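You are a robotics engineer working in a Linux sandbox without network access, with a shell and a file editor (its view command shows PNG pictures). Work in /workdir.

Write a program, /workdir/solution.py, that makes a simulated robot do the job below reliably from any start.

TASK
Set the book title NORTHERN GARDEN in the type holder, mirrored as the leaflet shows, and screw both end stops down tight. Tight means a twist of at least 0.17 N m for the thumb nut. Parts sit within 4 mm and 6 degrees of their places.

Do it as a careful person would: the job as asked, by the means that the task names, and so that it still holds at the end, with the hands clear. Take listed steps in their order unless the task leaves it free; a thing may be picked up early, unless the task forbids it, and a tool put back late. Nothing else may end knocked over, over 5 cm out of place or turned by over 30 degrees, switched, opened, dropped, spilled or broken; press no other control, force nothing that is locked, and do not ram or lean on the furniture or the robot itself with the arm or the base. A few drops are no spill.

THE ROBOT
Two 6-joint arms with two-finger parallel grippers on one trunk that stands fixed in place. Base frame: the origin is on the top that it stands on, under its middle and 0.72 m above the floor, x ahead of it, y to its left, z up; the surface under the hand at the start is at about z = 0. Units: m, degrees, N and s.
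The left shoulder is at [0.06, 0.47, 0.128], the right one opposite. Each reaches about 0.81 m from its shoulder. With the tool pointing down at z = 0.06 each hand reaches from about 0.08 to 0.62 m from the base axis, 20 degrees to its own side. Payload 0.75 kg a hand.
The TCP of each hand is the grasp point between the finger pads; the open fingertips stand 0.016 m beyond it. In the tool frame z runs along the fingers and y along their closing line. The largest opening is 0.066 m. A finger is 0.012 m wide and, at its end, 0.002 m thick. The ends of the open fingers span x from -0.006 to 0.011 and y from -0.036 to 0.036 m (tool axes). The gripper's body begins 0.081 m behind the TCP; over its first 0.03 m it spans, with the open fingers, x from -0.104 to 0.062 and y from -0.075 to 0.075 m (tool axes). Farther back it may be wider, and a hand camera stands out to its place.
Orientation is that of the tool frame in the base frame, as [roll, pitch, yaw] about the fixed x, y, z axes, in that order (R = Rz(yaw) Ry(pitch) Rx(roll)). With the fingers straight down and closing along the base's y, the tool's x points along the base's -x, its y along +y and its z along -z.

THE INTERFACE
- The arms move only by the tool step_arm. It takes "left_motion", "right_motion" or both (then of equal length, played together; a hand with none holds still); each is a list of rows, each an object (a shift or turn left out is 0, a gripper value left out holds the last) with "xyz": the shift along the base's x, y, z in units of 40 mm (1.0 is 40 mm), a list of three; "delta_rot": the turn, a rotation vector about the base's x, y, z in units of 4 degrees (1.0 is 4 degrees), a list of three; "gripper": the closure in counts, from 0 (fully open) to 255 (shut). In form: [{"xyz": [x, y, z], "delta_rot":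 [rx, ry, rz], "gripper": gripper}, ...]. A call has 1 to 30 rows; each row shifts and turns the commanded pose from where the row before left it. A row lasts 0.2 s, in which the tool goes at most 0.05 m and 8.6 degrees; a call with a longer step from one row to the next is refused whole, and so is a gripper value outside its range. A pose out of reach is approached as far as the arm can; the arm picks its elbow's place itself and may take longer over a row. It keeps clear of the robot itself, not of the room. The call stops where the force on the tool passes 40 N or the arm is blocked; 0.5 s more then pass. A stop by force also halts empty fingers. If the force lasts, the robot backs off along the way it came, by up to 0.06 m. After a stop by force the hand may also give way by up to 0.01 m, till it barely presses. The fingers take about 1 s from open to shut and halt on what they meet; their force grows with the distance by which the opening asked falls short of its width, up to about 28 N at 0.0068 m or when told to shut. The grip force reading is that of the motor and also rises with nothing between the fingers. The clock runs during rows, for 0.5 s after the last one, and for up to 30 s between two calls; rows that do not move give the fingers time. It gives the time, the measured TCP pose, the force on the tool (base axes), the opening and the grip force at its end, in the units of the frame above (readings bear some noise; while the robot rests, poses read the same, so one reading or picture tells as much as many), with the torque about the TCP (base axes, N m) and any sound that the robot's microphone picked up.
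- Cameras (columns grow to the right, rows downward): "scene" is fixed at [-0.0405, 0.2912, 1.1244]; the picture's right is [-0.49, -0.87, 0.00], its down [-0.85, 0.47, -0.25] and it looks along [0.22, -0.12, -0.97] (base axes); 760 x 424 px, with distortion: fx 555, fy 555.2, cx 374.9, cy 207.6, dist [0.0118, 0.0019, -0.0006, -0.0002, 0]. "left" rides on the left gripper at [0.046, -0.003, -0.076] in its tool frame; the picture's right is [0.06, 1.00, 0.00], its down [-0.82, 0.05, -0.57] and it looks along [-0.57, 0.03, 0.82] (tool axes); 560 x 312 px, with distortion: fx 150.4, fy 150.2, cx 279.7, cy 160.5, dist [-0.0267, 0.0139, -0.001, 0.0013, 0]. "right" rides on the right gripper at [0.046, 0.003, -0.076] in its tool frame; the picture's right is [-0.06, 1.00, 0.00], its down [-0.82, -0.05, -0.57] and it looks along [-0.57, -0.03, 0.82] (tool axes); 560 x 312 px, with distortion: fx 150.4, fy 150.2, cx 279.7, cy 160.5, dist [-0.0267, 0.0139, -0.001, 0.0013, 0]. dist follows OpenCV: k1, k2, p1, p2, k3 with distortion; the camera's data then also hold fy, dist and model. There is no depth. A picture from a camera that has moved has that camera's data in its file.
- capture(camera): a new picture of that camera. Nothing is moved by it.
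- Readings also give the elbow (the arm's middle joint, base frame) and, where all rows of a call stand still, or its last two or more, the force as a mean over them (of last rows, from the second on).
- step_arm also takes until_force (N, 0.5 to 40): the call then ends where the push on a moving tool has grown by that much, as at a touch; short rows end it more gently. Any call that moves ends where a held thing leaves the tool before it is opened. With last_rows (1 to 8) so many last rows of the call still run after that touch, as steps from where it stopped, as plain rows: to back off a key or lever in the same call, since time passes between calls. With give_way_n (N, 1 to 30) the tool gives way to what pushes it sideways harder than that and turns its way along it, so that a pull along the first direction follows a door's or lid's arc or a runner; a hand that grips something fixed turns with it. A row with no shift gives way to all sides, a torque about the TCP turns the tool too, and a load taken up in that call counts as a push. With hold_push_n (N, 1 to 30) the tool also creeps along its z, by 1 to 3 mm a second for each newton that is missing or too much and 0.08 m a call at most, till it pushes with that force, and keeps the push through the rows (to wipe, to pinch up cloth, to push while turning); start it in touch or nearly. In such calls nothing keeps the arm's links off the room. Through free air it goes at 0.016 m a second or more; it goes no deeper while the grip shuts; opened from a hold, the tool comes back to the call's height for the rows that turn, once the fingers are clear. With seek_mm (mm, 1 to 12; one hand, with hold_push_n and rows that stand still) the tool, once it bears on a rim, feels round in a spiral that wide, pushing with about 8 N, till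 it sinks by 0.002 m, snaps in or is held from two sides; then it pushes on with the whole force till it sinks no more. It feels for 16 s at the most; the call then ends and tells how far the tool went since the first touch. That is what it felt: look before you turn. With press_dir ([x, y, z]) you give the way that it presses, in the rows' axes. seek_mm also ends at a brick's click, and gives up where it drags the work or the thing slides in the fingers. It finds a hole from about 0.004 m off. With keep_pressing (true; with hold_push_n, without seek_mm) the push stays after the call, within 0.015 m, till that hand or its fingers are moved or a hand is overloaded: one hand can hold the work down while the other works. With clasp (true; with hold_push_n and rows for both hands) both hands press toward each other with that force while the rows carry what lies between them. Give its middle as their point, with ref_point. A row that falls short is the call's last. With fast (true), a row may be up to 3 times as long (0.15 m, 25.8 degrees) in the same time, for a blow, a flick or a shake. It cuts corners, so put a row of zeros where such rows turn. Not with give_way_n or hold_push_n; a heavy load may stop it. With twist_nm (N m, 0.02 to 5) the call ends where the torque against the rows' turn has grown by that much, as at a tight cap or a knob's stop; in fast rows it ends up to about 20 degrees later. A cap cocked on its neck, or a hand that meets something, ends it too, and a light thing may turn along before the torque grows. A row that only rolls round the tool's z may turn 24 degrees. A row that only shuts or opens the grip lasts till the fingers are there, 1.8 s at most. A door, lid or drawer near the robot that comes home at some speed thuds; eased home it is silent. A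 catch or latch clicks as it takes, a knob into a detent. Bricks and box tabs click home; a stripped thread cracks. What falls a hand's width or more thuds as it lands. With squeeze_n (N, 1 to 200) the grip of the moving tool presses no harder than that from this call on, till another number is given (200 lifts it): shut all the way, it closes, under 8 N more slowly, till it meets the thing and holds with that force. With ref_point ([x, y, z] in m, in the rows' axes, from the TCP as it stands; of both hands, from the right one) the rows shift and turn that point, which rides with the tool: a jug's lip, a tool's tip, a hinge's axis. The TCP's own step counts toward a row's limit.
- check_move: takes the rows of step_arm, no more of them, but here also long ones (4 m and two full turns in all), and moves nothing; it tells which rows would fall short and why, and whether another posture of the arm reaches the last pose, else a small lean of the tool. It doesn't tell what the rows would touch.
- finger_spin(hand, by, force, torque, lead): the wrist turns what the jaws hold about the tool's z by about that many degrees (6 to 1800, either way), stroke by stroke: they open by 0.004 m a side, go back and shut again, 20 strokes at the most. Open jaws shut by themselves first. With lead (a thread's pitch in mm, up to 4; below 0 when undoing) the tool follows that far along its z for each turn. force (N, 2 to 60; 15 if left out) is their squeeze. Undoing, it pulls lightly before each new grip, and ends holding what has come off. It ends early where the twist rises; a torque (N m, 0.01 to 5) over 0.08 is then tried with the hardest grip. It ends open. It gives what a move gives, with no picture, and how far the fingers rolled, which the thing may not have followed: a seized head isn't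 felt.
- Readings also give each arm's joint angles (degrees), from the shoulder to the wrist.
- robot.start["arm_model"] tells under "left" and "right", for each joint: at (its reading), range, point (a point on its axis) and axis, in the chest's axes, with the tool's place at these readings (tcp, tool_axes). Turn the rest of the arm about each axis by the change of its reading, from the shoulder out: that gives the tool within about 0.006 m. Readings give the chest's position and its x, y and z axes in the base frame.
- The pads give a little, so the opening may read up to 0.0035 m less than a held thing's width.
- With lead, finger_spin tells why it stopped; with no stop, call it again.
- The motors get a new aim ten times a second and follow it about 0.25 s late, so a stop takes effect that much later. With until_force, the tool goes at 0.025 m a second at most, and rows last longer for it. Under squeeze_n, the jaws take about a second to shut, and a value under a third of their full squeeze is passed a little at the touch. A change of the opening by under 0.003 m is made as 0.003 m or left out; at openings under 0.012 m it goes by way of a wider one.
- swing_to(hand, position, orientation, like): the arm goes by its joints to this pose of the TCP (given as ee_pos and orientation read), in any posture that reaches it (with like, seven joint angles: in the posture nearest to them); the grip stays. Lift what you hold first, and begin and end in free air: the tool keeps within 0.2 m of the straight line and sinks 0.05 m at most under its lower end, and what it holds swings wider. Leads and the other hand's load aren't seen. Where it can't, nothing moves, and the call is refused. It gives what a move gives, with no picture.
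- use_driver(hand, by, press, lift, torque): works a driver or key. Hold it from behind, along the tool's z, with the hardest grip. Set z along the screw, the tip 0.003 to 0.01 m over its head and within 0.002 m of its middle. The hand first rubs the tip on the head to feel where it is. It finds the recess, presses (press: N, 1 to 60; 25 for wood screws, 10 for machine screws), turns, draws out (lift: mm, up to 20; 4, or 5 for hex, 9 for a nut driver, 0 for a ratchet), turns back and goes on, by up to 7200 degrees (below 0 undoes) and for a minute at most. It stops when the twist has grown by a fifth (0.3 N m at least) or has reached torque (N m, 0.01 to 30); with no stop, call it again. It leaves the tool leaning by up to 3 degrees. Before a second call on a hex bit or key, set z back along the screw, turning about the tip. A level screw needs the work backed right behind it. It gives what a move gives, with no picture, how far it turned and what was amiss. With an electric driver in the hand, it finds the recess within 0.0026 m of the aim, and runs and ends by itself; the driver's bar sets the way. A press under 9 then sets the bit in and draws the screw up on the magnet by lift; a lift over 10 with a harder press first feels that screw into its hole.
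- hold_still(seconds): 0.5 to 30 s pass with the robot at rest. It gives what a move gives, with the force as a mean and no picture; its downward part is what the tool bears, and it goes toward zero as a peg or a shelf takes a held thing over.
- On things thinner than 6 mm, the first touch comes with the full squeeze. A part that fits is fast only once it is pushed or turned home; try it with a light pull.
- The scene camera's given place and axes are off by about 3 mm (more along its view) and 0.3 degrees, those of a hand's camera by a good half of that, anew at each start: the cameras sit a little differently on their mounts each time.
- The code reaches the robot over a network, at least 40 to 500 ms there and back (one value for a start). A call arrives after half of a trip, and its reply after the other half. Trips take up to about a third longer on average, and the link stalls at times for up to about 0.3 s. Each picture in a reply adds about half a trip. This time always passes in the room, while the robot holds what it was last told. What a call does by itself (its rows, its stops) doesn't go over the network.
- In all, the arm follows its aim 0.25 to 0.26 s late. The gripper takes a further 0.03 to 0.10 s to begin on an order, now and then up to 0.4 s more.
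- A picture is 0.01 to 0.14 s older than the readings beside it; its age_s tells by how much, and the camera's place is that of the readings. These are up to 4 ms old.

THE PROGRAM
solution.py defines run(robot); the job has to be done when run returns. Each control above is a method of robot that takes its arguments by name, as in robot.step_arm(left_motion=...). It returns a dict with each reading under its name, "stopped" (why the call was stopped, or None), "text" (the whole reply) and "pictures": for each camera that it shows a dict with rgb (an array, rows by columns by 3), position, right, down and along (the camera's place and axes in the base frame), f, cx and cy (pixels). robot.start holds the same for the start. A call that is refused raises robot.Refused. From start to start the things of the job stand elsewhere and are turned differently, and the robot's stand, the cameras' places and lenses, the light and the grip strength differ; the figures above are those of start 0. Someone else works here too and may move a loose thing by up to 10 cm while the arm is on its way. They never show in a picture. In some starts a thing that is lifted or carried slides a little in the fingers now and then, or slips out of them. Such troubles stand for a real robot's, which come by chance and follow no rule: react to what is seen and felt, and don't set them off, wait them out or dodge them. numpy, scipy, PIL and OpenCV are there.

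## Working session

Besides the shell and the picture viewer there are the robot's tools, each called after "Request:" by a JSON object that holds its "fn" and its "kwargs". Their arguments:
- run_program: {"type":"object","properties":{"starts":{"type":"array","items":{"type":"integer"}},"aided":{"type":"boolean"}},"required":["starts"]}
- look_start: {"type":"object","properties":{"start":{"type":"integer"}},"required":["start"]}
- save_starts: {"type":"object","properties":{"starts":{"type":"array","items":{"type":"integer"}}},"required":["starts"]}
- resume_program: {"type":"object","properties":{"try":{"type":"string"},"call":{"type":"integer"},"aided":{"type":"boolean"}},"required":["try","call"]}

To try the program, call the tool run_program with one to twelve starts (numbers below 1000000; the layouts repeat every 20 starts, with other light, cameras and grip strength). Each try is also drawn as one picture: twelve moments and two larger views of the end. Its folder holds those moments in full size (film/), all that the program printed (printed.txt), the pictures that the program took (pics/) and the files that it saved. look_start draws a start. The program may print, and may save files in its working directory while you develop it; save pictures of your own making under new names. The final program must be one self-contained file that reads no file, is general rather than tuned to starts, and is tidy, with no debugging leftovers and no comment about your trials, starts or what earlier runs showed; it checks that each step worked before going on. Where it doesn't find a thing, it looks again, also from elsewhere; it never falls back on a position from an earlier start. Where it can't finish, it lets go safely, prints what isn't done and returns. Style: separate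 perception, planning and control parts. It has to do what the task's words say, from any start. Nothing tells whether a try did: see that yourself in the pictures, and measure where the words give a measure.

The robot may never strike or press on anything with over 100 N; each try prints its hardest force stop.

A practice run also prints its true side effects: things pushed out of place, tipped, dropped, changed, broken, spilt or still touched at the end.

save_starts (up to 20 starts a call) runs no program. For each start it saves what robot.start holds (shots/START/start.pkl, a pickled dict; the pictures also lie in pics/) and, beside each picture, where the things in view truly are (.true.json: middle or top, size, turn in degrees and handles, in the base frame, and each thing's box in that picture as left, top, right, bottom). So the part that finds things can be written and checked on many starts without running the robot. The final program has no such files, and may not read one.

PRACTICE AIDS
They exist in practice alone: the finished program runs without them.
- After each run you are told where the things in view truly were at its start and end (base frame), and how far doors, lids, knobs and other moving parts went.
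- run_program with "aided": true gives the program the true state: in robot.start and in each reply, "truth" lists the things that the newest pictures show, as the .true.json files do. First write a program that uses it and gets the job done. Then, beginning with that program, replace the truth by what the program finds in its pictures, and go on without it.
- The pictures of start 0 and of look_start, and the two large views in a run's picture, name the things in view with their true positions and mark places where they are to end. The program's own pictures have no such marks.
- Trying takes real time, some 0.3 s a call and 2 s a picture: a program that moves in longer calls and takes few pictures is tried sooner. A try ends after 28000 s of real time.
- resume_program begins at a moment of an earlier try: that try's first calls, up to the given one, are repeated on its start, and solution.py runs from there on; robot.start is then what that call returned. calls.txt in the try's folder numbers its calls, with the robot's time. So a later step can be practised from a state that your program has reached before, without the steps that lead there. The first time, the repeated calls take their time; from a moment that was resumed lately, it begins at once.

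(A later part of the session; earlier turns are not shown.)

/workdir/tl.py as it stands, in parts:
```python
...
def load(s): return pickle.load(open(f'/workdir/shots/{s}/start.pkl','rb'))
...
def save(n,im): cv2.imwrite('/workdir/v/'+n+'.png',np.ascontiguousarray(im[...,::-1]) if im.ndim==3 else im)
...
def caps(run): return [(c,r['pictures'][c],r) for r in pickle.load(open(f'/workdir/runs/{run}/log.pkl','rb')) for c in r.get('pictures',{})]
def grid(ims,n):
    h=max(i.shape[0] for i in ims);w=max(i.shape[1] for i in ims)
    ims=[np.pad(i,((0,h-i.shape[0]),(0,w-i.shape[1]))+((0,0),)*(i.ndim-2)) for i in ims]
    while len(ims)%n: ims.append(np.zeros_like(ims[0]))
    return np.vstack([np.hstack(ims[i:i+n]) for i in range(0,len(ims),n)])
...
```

View /workdir/v/a.png

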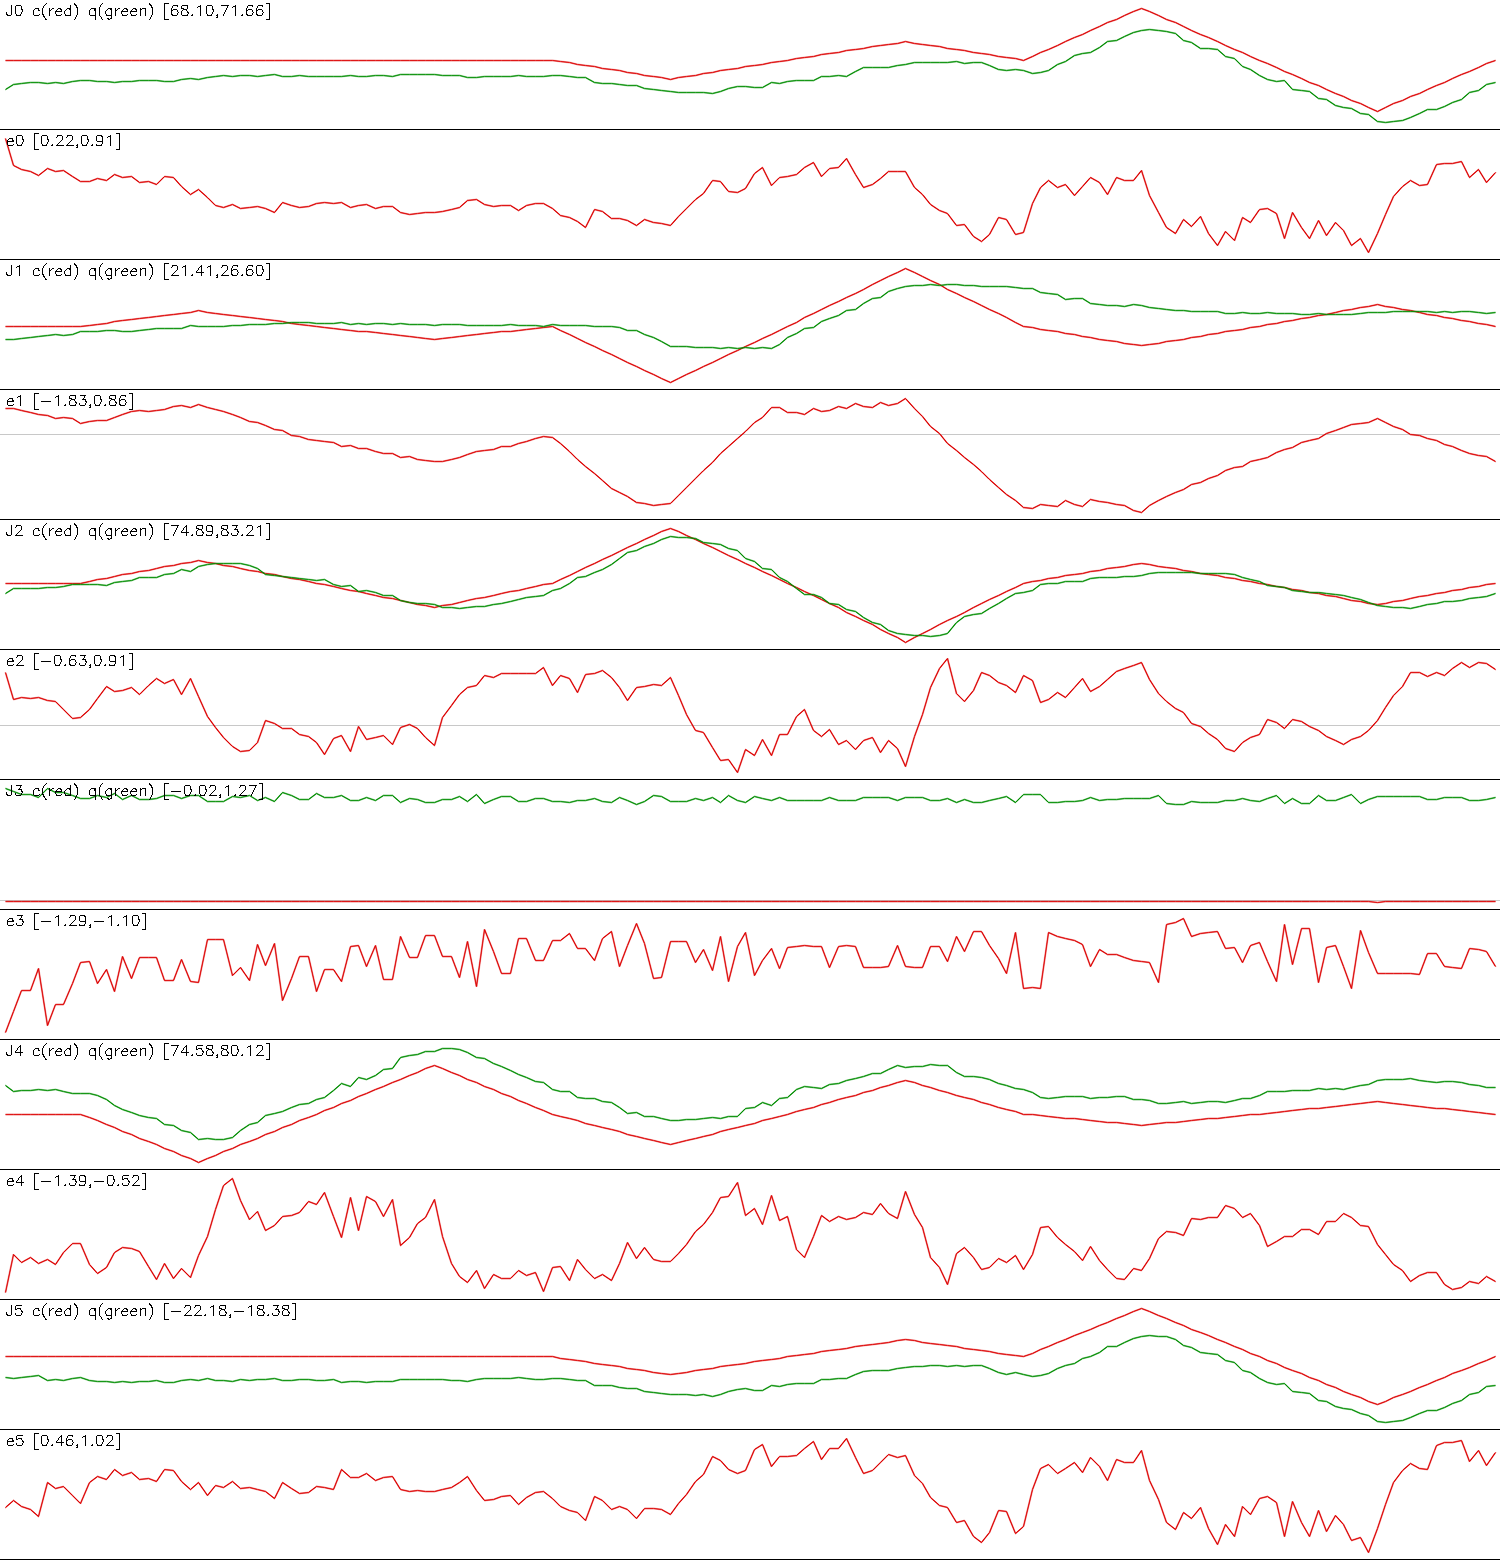

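```bash
cd /workdir; ls; cat tl.py; cat devlib.py; cat geo.py
```

```text
ba0.py
cal1.pkl
cal1.py
cal2.py
cal3.pkl
cal3.py
cal4.py
devlib.py
geo.py
kin.py
mont.py
pics
runs
shots
solution.py
start0
tl.py
v
import pickle, numpy as np, cv2, json
def load(s): return pickle.load(open(f'/workdir/shots/{s}/start.pkl','rb'))
def KD(p): return np.array([[p['f'],0,p['cx']],[0,p.get('fy',p['f']),p['cy']],[0,0,1.]]), np.array(p['dist'],float)
def Rc(p): return np.array([p['right'],p['down'],p['along']],float)
def proj(p,X):
    X=np.asarray(X,float).reshape(-1,3); c=(X-p['position'])@Rc(p).T
    K,D=KD(p); return cv2.projectPoints(c,np.zeros(3),np.zeros(3),K,D)[0].reshape(-1,2)
def ray(p,uv):
    K,D=KD(p); n=cv2.undistortPoints(np.asarray(uv,float).reshape(-1,1,2),K,D).reshape(-1,2)
    return np.c_[n,np.ones(len(n))]@Rc(p)
def onz(p,uv,z):
    r=ray(p,uv); o=np.array(p['position']); return o+r*((z-o[2])/r[:,2:3])
def tri(obs):
    A=np.zeros((3,3));b=np.zeros(3)
    for p,uv in obs:
        r=ray(p,uv)[0]; r/=np.linalg.norm(r); M=np.eye(3)-np.outer(r,r); A+=M; b+=M@p['position']
    return np.linalg.solve(A,b)
def save(n,im): cv2.imwrite('/workdir/v/'+n+'.png',np.ascontiguousarray(im[...,::-1]) if im.ndim==3 else im)
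def up(im,k): return cv2.resize(im,None,fx=k,fy=k,interpolation=cv2.INTER_CUBIC)
def caps(run): return [(c,r['pictures'][c],r) for r in pickle.load(open(f'/workdir/runs/{run}/log.pkl','rb')) for c in r.get('pictures',{})]
def grid(ims,n):
    h=max(i.shape[0] for i in ims);w=max(i.shape[1] for i in ims)
    ims=[np.pad(i,((0,h-i.shape[0]),(0,w-i.shape[1]))+((0,0),)*(i.ndim-2)) for i in ims]
    while len(ims)%n: ims.append(np.zeros_like(ims[0]))
    return np.vstack([np.hstack(ims[i:i+n]) for i in range(0,len(ims),n)])
from scipy.spatial.transform import Rotation as Rot
def tcp(st,h): return np.array(st[h+'_ee_pos']),Rot.from_euler('xyz',st[h+'_orientation'],degrees=True).as_matrix()
def intool(p,st,h):
    t,R=tcp(st,h); q=dict(p); q['position']=R.T@(p['position']-t)
    for k in('right','down','along'): q[k]=R.T@p[k]
    return q
import numpy as np, pickle
from scipy.spatial.transform import Rotation as Rot
DOWN=np.diag([-1.,1,-1])
def ori(pitch=0,yaw=0,roll=0):
    return Rot.from_euler('z',yaw,degrees=True).as_matrix()@Rot.from_euler('y',-pitch,degrees=True).as_matrix()@Rot.from_euler('x',roll,degrees=True).as_matrix()@DOWN
class D:
    def __init__(s,robot):
        s.r=robot; s.last=robot.start; s.log=[]; s.cmd={h:s.pose(h) for h in ('left','right')}
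    def pose(s,h):
        return np.array(s.last[h+'_ee_pos']),Rot.from_euler('xyz',s.last[h+'_orientation'],degrees=True).as_matrix()
    def rows(s,dp,dr,v=0.02,w=5,grip=None):
        n=int(max(1,np.ceil(np.linalg.norm(dp)/v),np.ceil(np.linalg.norm(dr)/w))); n=min(n,30)
        rows=[dict(xyz=list(map(float,dp/n/0.04)),delta_rot=list(map(float,dr/n/4))) for _ in range(n)]
        if grip is not None:
            for r in rows: r['gripper']=grip
        return rows
    def go(s,h,p,R,grip=None,v=0.02,**k):
        p0,R0=s.cmd[h]; s.cmd[h]=(np.array(p,float),R)
        rows=s.rows(np.array(p)-p0,Rot.from_matrix(R@R0.T).as_rotvec(degrees=True),v=v,grip=grip)
        s.step(h,rows,**k)
        p1,R1=s.pose(h); print('go',h,np.round(p,4),'err mm',np.round((p1-p)*1000,1),'deg',np.round(Rot.from_matrix(R1@R.T).as_rotvec(degrees=True),1),s.last['stopped'],s.last[h+'_ft_force'],list(s.last['pictures']))
    def step(s,h,rows,**k):
        s.last=s.r.step_arm(**{h+'_motion':rows},**k); s.log.append(s.last); return s.last
    def cap(s,c):
        r=s.r.capture(camera=c); r['state']={k:v for k,v in s.last.items() if k not in('pictures','truth')}; s.log.append(r); return r
    def dump(s): pickle.dump(s.log,open('log.pkl','wb'))
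from tl import *
from scipy.ndimage import map_coordinates
from scipy.optimize import least_squares
import scipy.sparse as sp
np.set_printoptions(precision=2,suppress=True,linewidth=170)
G0=dict(zb=16,zf=32,bx=42.5,by=77,c1=9.3,c2=31.5,e=68.6,sx=20.5,sy=113,zs=38,sr=3,lz=30,ll=21,
 dx=-39,dy1=103,dy2=89,dr=4.5,
 pw=20,pl=-9,pt=6,u0=25,u1=33,n1=42,nz=25,st=40,hr=4.5,s1x=328,s1y=110,s2x=328,s2y=36,
 n1x=328,n1y=-45,n2x=328,n2y=-95,nr=13,nh=20,nhr=3,pw2=20,pw3=20)
LET={'N':[(175,200),(240,350),(240,-320)],'O':[(175,-220)],'R':[(175,350),(240,300),(305,-220)],'T':[(175,-170)],'H':[(175,-320)],'E':[(305,250),(240,-270)],'G':[(175,-270)],'A':[(305,200)],'D':[(240,-170)],'_':[(240,200),(175,300)],'B':[(240,250)],'C':[(175,250)],'P':[(240,-220)],'F':[(305,-170)]}
for k,w in dict(N=18,O=19,R=17,T=16,H=17,E=15,G=18,A=19,D=18,_=16,B=17,C=18,P=16,F=15).items(): G0['w'+k]=w
G0.update(spz=28,ax=48,ay=135,dx=-42,mx0=124,mx1=372,my0=-350,my1=400,mw=6,mz=9,zt=40,s1x=330,s2x=330,n1x=330,n2x=330,s1y=114,s2y=39,n1y=-41,n2y=-94,pl=-12,pw=20,nr=12)
def model(g,things='hlsn'):
    B=[];Cy=[];E=[]
    def box(lo,hi,sel=None):
        lo=np.array(lo,float);hi=np.array(hi,float);B.append((lo,hi))
        x=(lo[0],hi[0]);y=(lo[1],hi[1])
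        if sel is None or 't' in sel:
            for a in x: E.append(((a,y[0],hi[2]),(a,y[1],hi[2])))
            for b in y: E.append(((x[0],b,hi[2]),(x[1],b,hi[2])))
        if sel is None or 'b' in sel:
            for a in x: E.append(((a,y[0],lo[2]),(a,y[1],lo[2])))
            for b in y: E.append(((x[0],b,lo[2]),(x[1],b,lo[2])))
        if sel is None or 'v' in sel:
            for a in x:
                for b in y: E.append(((a,b,lo[2]),(a,b,hi[2])))
    def circ(c,r,n=16):
        r=r*(1+ (np.pi/n)**2/3)
        P=[(c[0]+r*np.cos(t),c[1]+r*np.sin(t),c[2]) for t in np.linspace(0,2*np.pi,n+1)]
        E.extend(zip(P[:-1],P[1:]))
    X,Y=220,15
    if 'h' in things:
        box((X-g['ax'],Y-g['ay'],8),(X+g['ax'],Y+g['ay'],g['zb']),'t')
        box((X-g['bx'],Y-g['by'],g['zb']),(X+g['bx'],Y+g['by'],g['zf']))
        for a,b in ((-g['bx'],-g['c2']),(-g['c1'],g['c1']),(g['c2'],g['bx'])): box((X+a,Y-g['by'],g['zf']),(X+b,Y+g['by'],g['zt']))
        box((X-g['c2'],Y+g['e'],g['zf']),(X-g['c1'],Y+g['by'],g['zt']),'tb'); box((X+g['c1'],Y-g['by'],g['zf']),(X+g['c2'],Y-g['e'],g['zt']),'tb')
        for k in('dy1','dy2'): circ((X+g['dx'],Y+g[k],g['zb']),g['dr'],8)
    if 'm' in things:
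        for o in (0,g['mw']):
            P=[(g['mx0']+o,g['my0']+o),(g['mx1']-o,g['my0']+o),(g['mx1']-o,g['my1']-o),(g['mx0']+o,g['my1']-o)]
            for a,b in zip(P,P[1:]+P[:1]):
                for t in np.arange(6)/6: E.append((tuple(np.add(a,np.subtract(b,a)*t))+(g['mz'],),tuple(np.add(a,np.subtract(b,a)*(t+1/6)))+(g['mz'],)))
    if 'l' in things:
        for k,ps in LET.items():
            for x,y in ps: box((x-g['ll']/2,y-g['w'+k]/2,8),(x+g['ll']/2,y+g['w'+k]/2,g['spz'] if k=='_' else g['lz']))
    for n in '12':
        if 's' in things or 's'+n in things.upper().lower() and False or (n=='1' and 'S' in things):
            x,y=g['s'+n+'x'],g['s'+n+'y']
            box((x-g['pw']/2,y-g['u0'],8),(x+g['pw']/2,y-g['pl'],8+g['pt']))
            box((x-g['pw2']/2,y-g['u1'],8),(x+g['pw2']/2,y-g['u0'],g['st']))
            box((x-g['pw3']/2,y-g['n1'],g['nz']),(x+g['pw3']/2,y-g['u1'],g['st']))
            circ((x,y,8+g['pt']),g['hr'],10)
        if 'n' in things:
            x,y=g['n'+n+'x'],g['n'+n+'y']; circ((x,y,g['nh']),g['nr']); circ((x,y,g['nh']),g['nhr'],8)
            r=g['nr']*.8; B.append((np.array([x-r,y-r,8]),np.array([x+r,y+r,g['nh']-.5])))
    return np.array(B)/1e3,np.array(E,float)/1e3
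def cam(p,x):
    q=dict(p); R=Rot.from_rotvec(x[3:]).as_matrix(); q['position']=p['position']+x[:3]
    for k in('right','down','along'): q[k]=R@p[k]
    return q
def fproj(p,X):
    c=(X-p['position'])@Rc(p).T; z=np.maximum(c[:,2],1e-3); x=c[:,0]/z;y=c[:,1]/z; k1,k2,p1,p2,k3=p['dist']; r2=x*x+y*y; s=1+r2*(k1+r2*k2)
    return np.c_[p['cx']+p['f']*(x*s+2*p1*x*y+p2*(r2+2*x*x)),p['cy']+p['fy']*(y*s+p1*(r2+2*y*y)+2*p2*x*y)]
def hidden(o,P,B,eps=4e-4):
    d=(P-o)[:,None,:]; d=np.where(abs(d)<1e-9,1e-9,d)
    a=(B[None,:,0]+1e-5-o)/d;b=(B[None,:,1]-1e-5-o)/d
    t0=np.minimum(a,b).max(2);t1=np.maximum(a,b).min(2)
    L=np.linalg.norm(d,axis=2)
    return ((np.minimum(t1,1)-np.maximum(t0,0))*L>eps).any(1)
def fmask(h,p,st):
    q=intool(p,st,h); w=st[h+'_grip_width']/2; m=np.zeros(p['rgb'].shape[:2],'u1')
    for s in(-1,1):
        P=np.array([(9,-1,19),(-3,-1,19),(9,4,19),(-3,4,19),(29,5,-48),(29,30,-48),(-30,7,-55),(-30,30,-55),(25,7,-65),(25,30,-65)])/1e3
        P[:,1]=s*(P[:,1]+w); uv=np.clip(fproj(q,P),-2000,2000)
        cv2.fillConvexPoly(m,cv2.convexHull(uv.astype('i4')),1)
    m[235:]=1
    return cv2.dilate(m,np.ones((7,7),'u1'))
def samples(p,B,E,mask,step=3):
    a=fproj(p,E[:,0]);b=fproj(p,E[:,1]); n=np.clip(np.linalg.norm(a-b,axis=1)/step,1,80).astype(int)
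    i=np.repeat(np.arange(len(E)),n); t=np.concatenate([(np.arange(k)+.5)/k for k in n])
    P=E[i,0]+t[:,None]*(E[i,1]-E[i,0]); uv=fproj(p,P); H,W=mask.shape
    c=(P-p['position'])@Rc(p).T
    ok=(uv[:,0]>4)&(uv[:,0]<W-5)&(uv[:,1]>4)&(uv[:,1]<H-5)&(c[:,2]>.02)&(c[:,2]<.25)&(abs(c[:,0])<2*c[:,2])
    i,t,P,uv=i[ok],t[ok],P[ok],uv[ok]
    ok=(mask[uv[:,1].astype(int),uv[:,0].astype(int)]==0)&~hidden(p['position'],P,B)
    i,t,P,uv=i[ok],t[ok],P[ok],uv[ok]
    T=fproj(p,P+1e-3*(E[i,1]-E[i,0]))-uv; T/=np.linalg.norm(T,axis=1)[:,None]+1e-12
    return i,t,uv,np.c_[-T[:,1],T[:,0]]
def prep(rgb,s=.6):
    return cv2.GaussianBlur(np.sqrt(rgb.astype('f4')/255)*255,(0,0),s)
def prof(I,uv,N,r,ds=.5):
    o=np.arange(-r-ds,r+ds*1.01,ds); T=np.c_[N[:,1],-N[:,0]]; acc=0
    for k in(-1.2,0,1.2):
        Q=((uv+k*T)[:,None]+o[None,:,None]*N[:,None]).astype('f4'); acc=acc+cv2.remap(I,Q[...,0],Q[...,1],cv2.INTER_CUBIC,borderMode=cv2.BORDER_REPLICATE)/3
    g=np.linalg.norm(acc[:,2:]-acc[:,:-2],axis=2)/(2*ds)
    return o[1:-1],g
def match(I,uv,N,r):
    o,g=prof(I,uv,N,r+.5); pk=(g[:,1:-1]>=g[:,:-2])&(g[:,1:-1]>g[:,2:])
    sc=np.where(pk,np.minimum(g[:,1:-1],25)*np.exp(-.5*(o[1:-1]/(.7*r))**2),0); k=sc.argmax(1)+1; a=np.arange(len(uv))
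    d=o[k]+.25*(g[a,k-1]-g[a,k+1])/np.minimum(g[a,k-1]-2*g[a,k]+g[a,k+1],-1e-6)
    w=np.where(sc.max(1)>0,np.clip((g[a,k]-3)/9,0,1),0)
    return uv+np.clip(d,-r,r)[:,None]*N,w
def fitcam(p,x,B,E,mask,rs=(6,4,3,2,1.5,1.5)):
    I=prep(p['rgb'])
    for r in rs:
        i,t,uv,N=samples(cam(p,x),B,E,mask); M,w=match(I,uv,N,r); P=E[i,0]+t[:,None]*(E[i,1]-E[i,0])
        x=least_squares(lambda x:((fproj(cam(p,x),P)-M)*N).sum(1)*np.sqrt(w),x,x_scale=[1e-3]*3+[.01]*3,loss='cauchy',f_scale=r/4,max_nfev=8).x
    e=((fproj(cam(p,x),P)-M)*N).sum(1)
    return x,(w*np.exp(-e*e/.5)).mean(),(i,t,M,N,w)
def overlay(p,x,B,E,mask,k=3):
    im=up((255*(p['rgb']/255.)**.7).astype('u1'),k); i,t,uv,N=samples(cam(p,x),B,E,mask)
    for u in uv: cv2.circle(im,tuple(int(round(v)) for v in (u+.5)*k-.5),1,(255,0,0),-1)
    return im
```

```bash
cd /workdir; cat kin.py; cat cal3.py; cat cal4.py; ls runs runs/*; ls v | head -80
```

```text
from tl import *
np.set_printoptions(precision=2,suppress=True,linewidth=170)
JJ=[0,1,3,4,5,6]
class Kin:
    def __init__(s,start,h):
        m=start['arm_model'][h]; s.off=np.array(start['chest position'])
        s.at=np.radians(m['at'])[JJ]; s.ax=np.array(m['axis'])[JJ]; s.ax/=np.linalg.norm(s.ax,axis=1)[:,None]; s.pt=np.array(m['point'])[JJ]+s.off; s.t=m['tcp']+s.off; s.R=Rot.from_matrix(np.array(m['tool_axes']).T).as_matrix()
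    def fk(s,q):
        R=np.eye(3);t=np.zeros(3);ax=[];pt=[]
        for j in range(6):
            a=R@s.ax[j];p=R@s.pt[j]+t; ax.append(a);pt.append(p)
            Q=Rot.from_rotvec(a*(q[j]-s.at[j])).as_matrix(); R=Q@R; t=Q@(t-p)+p
        P=R@s.t+t; ax=np.array(ax)
        return P,R@s.R,np.vstack([np.cross(ax,P-np.array(pt)).T,ax.T])
    def ik(s,p,R,q):
        q=q.copy()
        for _ in range(20):
            P,Q,J=s.fk(q); d=np.linalg.solve(J,np.r_[p-P,Rot.from_matrix(R@Q.T).as_rotvec()]); q+=d
            if abs(d).max()<1e-7: break
        return q
def plot(series,name,w=1500,h=200):
    rows=[]
    for label,ys in series:
        im=np.full((h,w,3),255,'u1'); lo=min(np.min(y) for y in ys); hi=max(np.max(y) for y in ys)+1e-9
        Y=lambda v:(h-8-(np.asarray(v)-lo)/(hi-lo)*(h-16))
        if lo<0<hi: cv2.line(im,(0,int(Y(0))),(w,int(Y(0))),(200,200,200))
        for y,c in zip(ys,[(220,0,0),(0,140,0),(0,0,220),(0,0,0)]):
            cv2.polylines(im,[np.c_[np.linspace(5,w-5,len(y)),Y(y)].astype('i4')],False,c,1,cv2.LINE_AA)
        cv2.putText(im,f'{label} [{lo:.2f},{hi:.2f}]',(5,15),0,.5,(0,0,0)); im[-1]=0; rows.append(im)
    save(name,np.vstack(rows))
from geo import *
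import sys,os
C=caps('004_start0')[12:]+caps('005_start0')
g=dict(G0); g.update(mx0=120,mx1=373,my0=-352,my1=387)
mean={'right':np.r_[-.003,.004,.005,np.radians([.7,-.3,-1.35])],'left':np.r_[-.004,-.001,.0035,np.radians([-1.1,-.2,-3.7])]}
ks=[k for k in list(range(1,35))+list(range(41,61))]
X={k:mean[C[k][0]].copy() for k in ks}
masks={k:fmask(C[k][0],C[k][1],C[k][2]['state']) for k in ks}; I={k:prep(C[k][1]['rgb']) for k in ks}
def joint(free,things,r,prior):
    global g
    D={}
    for k in ks:
        th=things if k<25 or 's' not in things else things.replace('s','S')
        B,E=model(g,th); p=C[k][1]; i,t,uv,N=samples(cam(p,X[k]),B,E,masks[k]); M,w=match(I[k],uv,N,r); D[k]=(th,i,t,M,N,w)
    for it in range(3):
        nf=len(free); H=np.zeros((nf+6*len(ks),)*2); b=np.zeros(len(H)); Es={}
        for th in set(d[0] for d in D.values()): Es[th]=[model(g,th)[1]]+[model({**g,f:g[f]+.05},th)[1] for f in free]
        tot=[]
        for a,k in enumerate(ks):
            th,i,t,M,N,w=D[k]; p=C[k][1]
            f=lambda E,x:((fproj(cam(p,x),E[i,0]+t[:,None]*(E[i,1]-E[i,0]))-M)*N).sum(1)
            e=f(Es[th][0],X[k]); J=np.array([(f(E,X[k])-e)/.05 for E in Es[th][1:]]+[(f(Es[th][0],X[k]+np.eye(6)[j]*1e-5)-e)/1e-5 for j in range(6)]).T
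            W=w/(1+(e/(r/4))**2); idx=np.r_[np.arange(nf),nf+6*a+np.arange(6)].astype(int)
            H[np.ix_(idx,idx)]+=J.T@(J*W[:,None]); b[idx]-=J.T@(W*e); tot.append((w*np.exp(-e*e/.5)).mean())
            Pr=prior/np.r_[[.002]*3,[.01]*3]**2; H[idx[nf:],idx[nf:]]+=Pr; b[idx[nf:]]-=Pr*(X[k]-mean[C[k][0]])
        H[np.arange(nf),np.arange(nf)]+=1
        d=np.linalg.solve(H,b)
        for j,f in enumerate(free): g[f]+=d[j]
        for a,k in enumerate(ks): X[k]+=d[nf+6*a:nf+6*a+6]
    for h in mean: mean[h]=np.median([X[k] for k in ks if C[k][0]==h],0)
    print(r,round(np.mean(tot),3),{f:round(float(g[f]),1) for f in free},flush=True); return tot
F='zb zf bx by c1 c2 e ax ay dx dy1 dy2 dr mx0 mx1 my0 my1 mw mz lz spz'.split()
for r in (8,6,5,4,4,3,3): joint(F,'hlm',r,30)
F2=F+'pw pw2 pw3 pl pt u0 u1 n1 nz st hr s1x s1y s2x s2y n1x n1y n2x n2y nr nh nhr'.split()
for r in (5,4,3,3,2,2): joint(F2,'hlmsn',r,5)
F3=F2+['ll','zt']+['w'+k for k in LET]
for r in (2,1.5,1.5,1.5): tot=joint(F3,'hlmsn',r,.5)
for k,s in zip(ks,tot):
    h=C[k][0]; st=C[k][2]['state']; print(k,h,np.array(st[h+'_ee_pos'])*1e3,st[h+'_orientation'],X[k][:3]*1e3,np.degrees(X[k][3:]),round(s,2))
pickle.dump((g,X),open('cal3.pkl','wb'))
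ims=[]
B,E=model(g,'hlmsn')
for k in (1,4,13,15,23,28,56,33):
    h,p,r=C[k]; ims.append(overlay(p,X[k],B,E,masks[k],2.4)[:480,150:1130])
save('a',grid(ims,2))
from geo import *
g,X=pickle.load(open('cal3.pkl','rb')); g['dy2']=94
C=caps('004_start0')[12:]+caps('005_start0')
B,E=model(g,'hlm')
C6=caps('006_start0'); x=X[14].copy(); X6=[]
for h,p,r in C6:
    x,s,_=fitcam(p,x,B,E,fmask(h,p,r['state']),rs=(3,2,1.5,1.5)); X6.append(x)
    print(p['position']*1e3,x[:3]*1e3,np.degrees(x[3:]),round(s,2))
AM=load(0)['arm_model']
def fk(h,q):
    m=AM[h]; R=np.eye(3);t=np.zeros(3);ax=[];pt=[]
    for j in (0,1,3,4,5,6):
        a=R@np.array(m['axis'][j]);a/=np.linalg.norm(a);p=R@np.array(m['point'][j])+t; ax.append(a);pt.append(p+[0,0,.128])
        Q=Rot.from_rotvec(a*np.radians(q[j]-m['at'][j])).as_matrix(); R=Q@R; t=Q@(t-p)+p
    return R@m['tcp']+t+[0,0,.128],R@np.array(m['tool_axes']).T,np.array(ax),np.array(pt)
for h in('right','left'):
    A=[];y=[];kk=[];fe=[]
    for k in X:
        if C[k][0]!=h or k in(4,17,18,19,20,26,28,29,30,31,32,33,34,52,53,60): continue
        p=C[k][1]; st=C[k][2]['state']; t,R,ax,pt=fk(h,st[h+'_joint angles']); c=p['position']; fe.append(t-st[h+'_ee_pos'])
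        J=np.vstack([np.cross(ax,c-pt).T,ax.T]); Z=np.zeros((3,3))
        lev=[np.cross(t-pt[j],[0,0,-1])@ax[j] for j in range(6)]
        A.append(np.hstack([J,np.vstack([R,Z]),np.vstack([Z,R]),J[:,1:3]*lev[1:3],np.vstack([np.eye(3),Z])])); y.append(X[k]); kk.append(k)
    A=np.array(A);y=np.array(y); w=np.r_[[1/3e-4]*3,[1/np.radians(.15)]*3]
    for name,pr in(('joints+mount',np.r_[[.04]*6,[.002]*3,[.004]*3,[1e-9]*5]),('+sag',np.r_[[.04]*6,[.002]*3,[.004]*3,[.05]*2,[1e-9]*3]),('+base',np.r_[[.04]*6,[.002]*3,[.004]*3,[.05]*2,[.003]*3])):
        M=(A*w[:,None]).reshape(-1,A.shape[2]); s=np.linalg.solve(M.T@M+np.diag(pr**-2),M.T@(y*w).ravel()); e=y-A@s
        print(h,name,np.degrees(s[:6]),s[6:9]*1e3,np.degrees(s[9:14]),s[14:]*1e3,'res',e[:,:3].std(0)*1e3,np.degrees(e[:,3:].std(0)))
    print('fk err',np.mean(fe,0)*1e3,np.std(fe,0)*1e3)
runs:
002_start1
003_start0
004_start0
005_start0
005_start3
006_start0

runs/002_start1:
pics

runs/003_start0:
calls.txt
film
film.png
log.pkl
pics
printed.txt
solution.py

runs/004_start0:
calls.txt
film
film.png
log.pkl
pics
printed.txt
solution.py

runs/005_start0:
calls.txt
film
film.png
log.pkl
pics
printed.txt
solution.py

runs/005_start3:
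calls.txt
film
film.png
log.pkl
pics
printed.txt
solution.py

runs/006_start0:
calls.txt
film
film.png
log.pkl
out.pkl
pics
printed.txt
solution.py
a.png
b.png
c.png
m0.png
m12.png
m18.png
m6.png
```

View /workdir/start0/pics/000_scene.png

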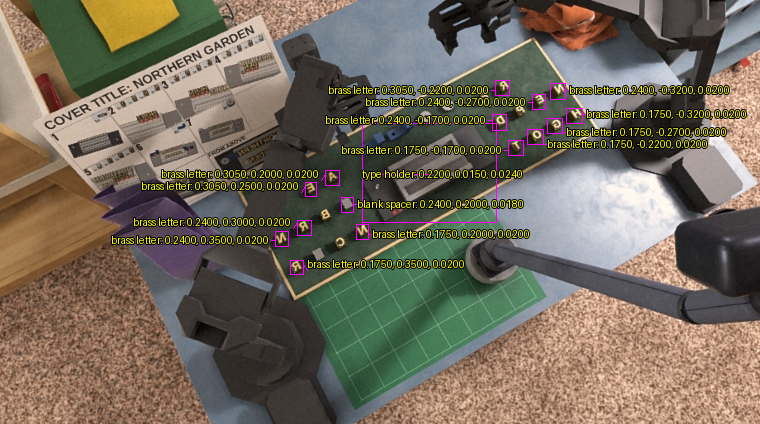

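```bash
cd /workdir; cat > /tmp/a.py <<'E'
import sys; sys.path.insert(0,'/workdir')
from tl import *
C=caps('005_start0')
ims=[]
for k in range(0,60,3):
    h,p,r=C[k]; im=p['rgb'].copy(); st=r['state']
    cv2.putText(im,f"{k} {h} {np.round(np.array(st[h+'_ee_pos'])*1e3)} {np.round(st[h+'_orientation'])}",(5,300),0,.45,(255,255,0))
    ims.append(im)
save('a',grid(ims,3))
E
python /tmp/a.py; cat runs/006_start0/printed.txt | tail -5; python -c "
import json;d=json.load(open('/workdir/shots/0/pics/000_scene.true.json'));print(json.dumps(d)[:3000])"; ls shots/0 shots/0/pics
```

```text
go left [0.25 0.36 0.22] err mm [0.3 0.9 2.4] deg [-0.1  0.4  0.2] None [3.8, -3.1, 1.4] []
go right [ 0.22 -0.03  0.11] err mm [ 2.4 -2.3  8.8] deg [ 0.4  1.2 -0.5] None [0.3, 1.2, 1.6] []
{"time_s": 0.0, "things": [{"name": "type holder", "centre": [0.22, 0.015, 0.024], "size": [0.27, 0.1, 0.032], "yaw": -90.0, "tilt": 0, "foot_top_z": [0.008, 0.04], "box": [362, 123, 496, 222]}, {"name": "brass letter", "centre": [0.175, 0.2, 0.02], "size": [0.018, 0.021, 0.023], "yaw": -90.0, "tilt": 0, "foot_top_z": [0.008, 0.031], "box": [356, 224, 368, 239]}, {"name": "brass letter", "centre": [0.175, -0.22, 0.02], "size": [0.019, 0.021, 0.023], "yaw": -90.0, "tilt": 0, "foot_top_z": [0.008, 0.031], "box": [527, 129, 543, 144]}, {"name": "brass letter", "centre": [0.175, 0.35, 0.02], "size": [0.017, 0.021, 0.023], "yaw": -90.0, "tilt": 0, "foot_top_z": [0.008, 0.031], "box": [290, 260, 303, 274]}, {"name": "brass letter", "centre": [0.175, -0.17, 0.02], "size": [0.016, 0.021, 0.023], "yaw": -90.0, "tilt": 0, "foot_top_z": [0.008, 0.031], "box": [508, 140, 523, 155]}, {"name": "brass letter", "centre": [0.175, -0.32, 0.02], "size": [0.017, 0.021, 0.023], "yaw": -90.0, "tilt": 0, "foot_top_z": [0.008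, 0.031], "box": [566, 108, 582, 123]}, {"name": "brass letter", "centre": [0.305, 0.25, 0.02], "size": [0.015, 0.021, 0.023], "yaw": -90.0, "tilt": 0, "foot_top_z": [0.008, 0.031], "box": [305, 182, 316, 196]}, {"name": "brass letter", "centre": [0.24, 0.3, 0.02], "size": [0.017, 0.021, 0.023], "yaw": -90.0, "tilt": 0, "foot_top_z": [0.008, 0.031], "box": [297, 220, 311, 235]}, {"name": "brass letter", "centre": [0.24, 0.35, 0.02], "size": [0.018, 0.021, 0.023], "yaw": -90.0, "tilt": 0, "foot_top_z": [0.008, 0.031], "box": [275, 231, 288, 246]}, {"name": "blank spacer", "centre": [0.24, 0.2, 0.018], "size": [0.016, 0.021, 0.02], "yaw": -90.0, "tilt": 0, "foot_top_z": [0.008, 0.028], "box": [341, 197, 353, 212]}, {"name": "brass letter", "centre": [0.175, -0.27, 0.02], "size": [0.018, 0.021, 0.023], "yaw": -90.0, "tilt": 0, "foot_top_z": [0.008, 0.031], "box": [547, 118, 562, 133]}, {"name": "brass letter", "centre": [0.305, 0.2, 0.02], "size": [0.019, 0.021, 0.023], "yaw": -90.0, "tilt": 0, "foot_top_z": [0.008, 0.031], "box": [325, 170, 339, 185]}, {"name": "brass letter", "centre": [0.305, -0.22, 0.02], "size": [0.017, 0.021, 0.023], "yaw": -90.0, "tilt": 0, "foot_top_z": [0.008, 0.031], "box": [495, 80, 509, 95]}, {"name": "brass letter", "centre": [0.24, -0.17, 0.02], "size": [0.018, 0.021, 0.023], "yaw": -90.0, "tilt": 0, "foot_top_z": [0.008, 0.031], "box": [492, 114, 506, 130]}, {"name": "brass letter", "centre": [0.24, -0.27, 0.02], "size": [0.015, 0.021, 0.023], "yaw": -90.0, "tilt": 0, "foot_top_z": [0.008, 0.031], "box": [532, 94, 545, 109]}, {"name": "brass letter", "centre": [0.24, -0.32, 0.02], "size": [0.018, 0.021, 0.023], "yaw": -90.0, "tilt": 0, "foot_top_z": [0.008, 0.031], "box": [550, 83, 565, 99]}]}
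shots/0:
pics
start.pkl

shots/0/pics:
000_left.json
000_left.png
000_left.true.json
000_right.json
000_right.png
000_right.true.json
000_scene.json
000_scene.png
000_scene.true.json
```

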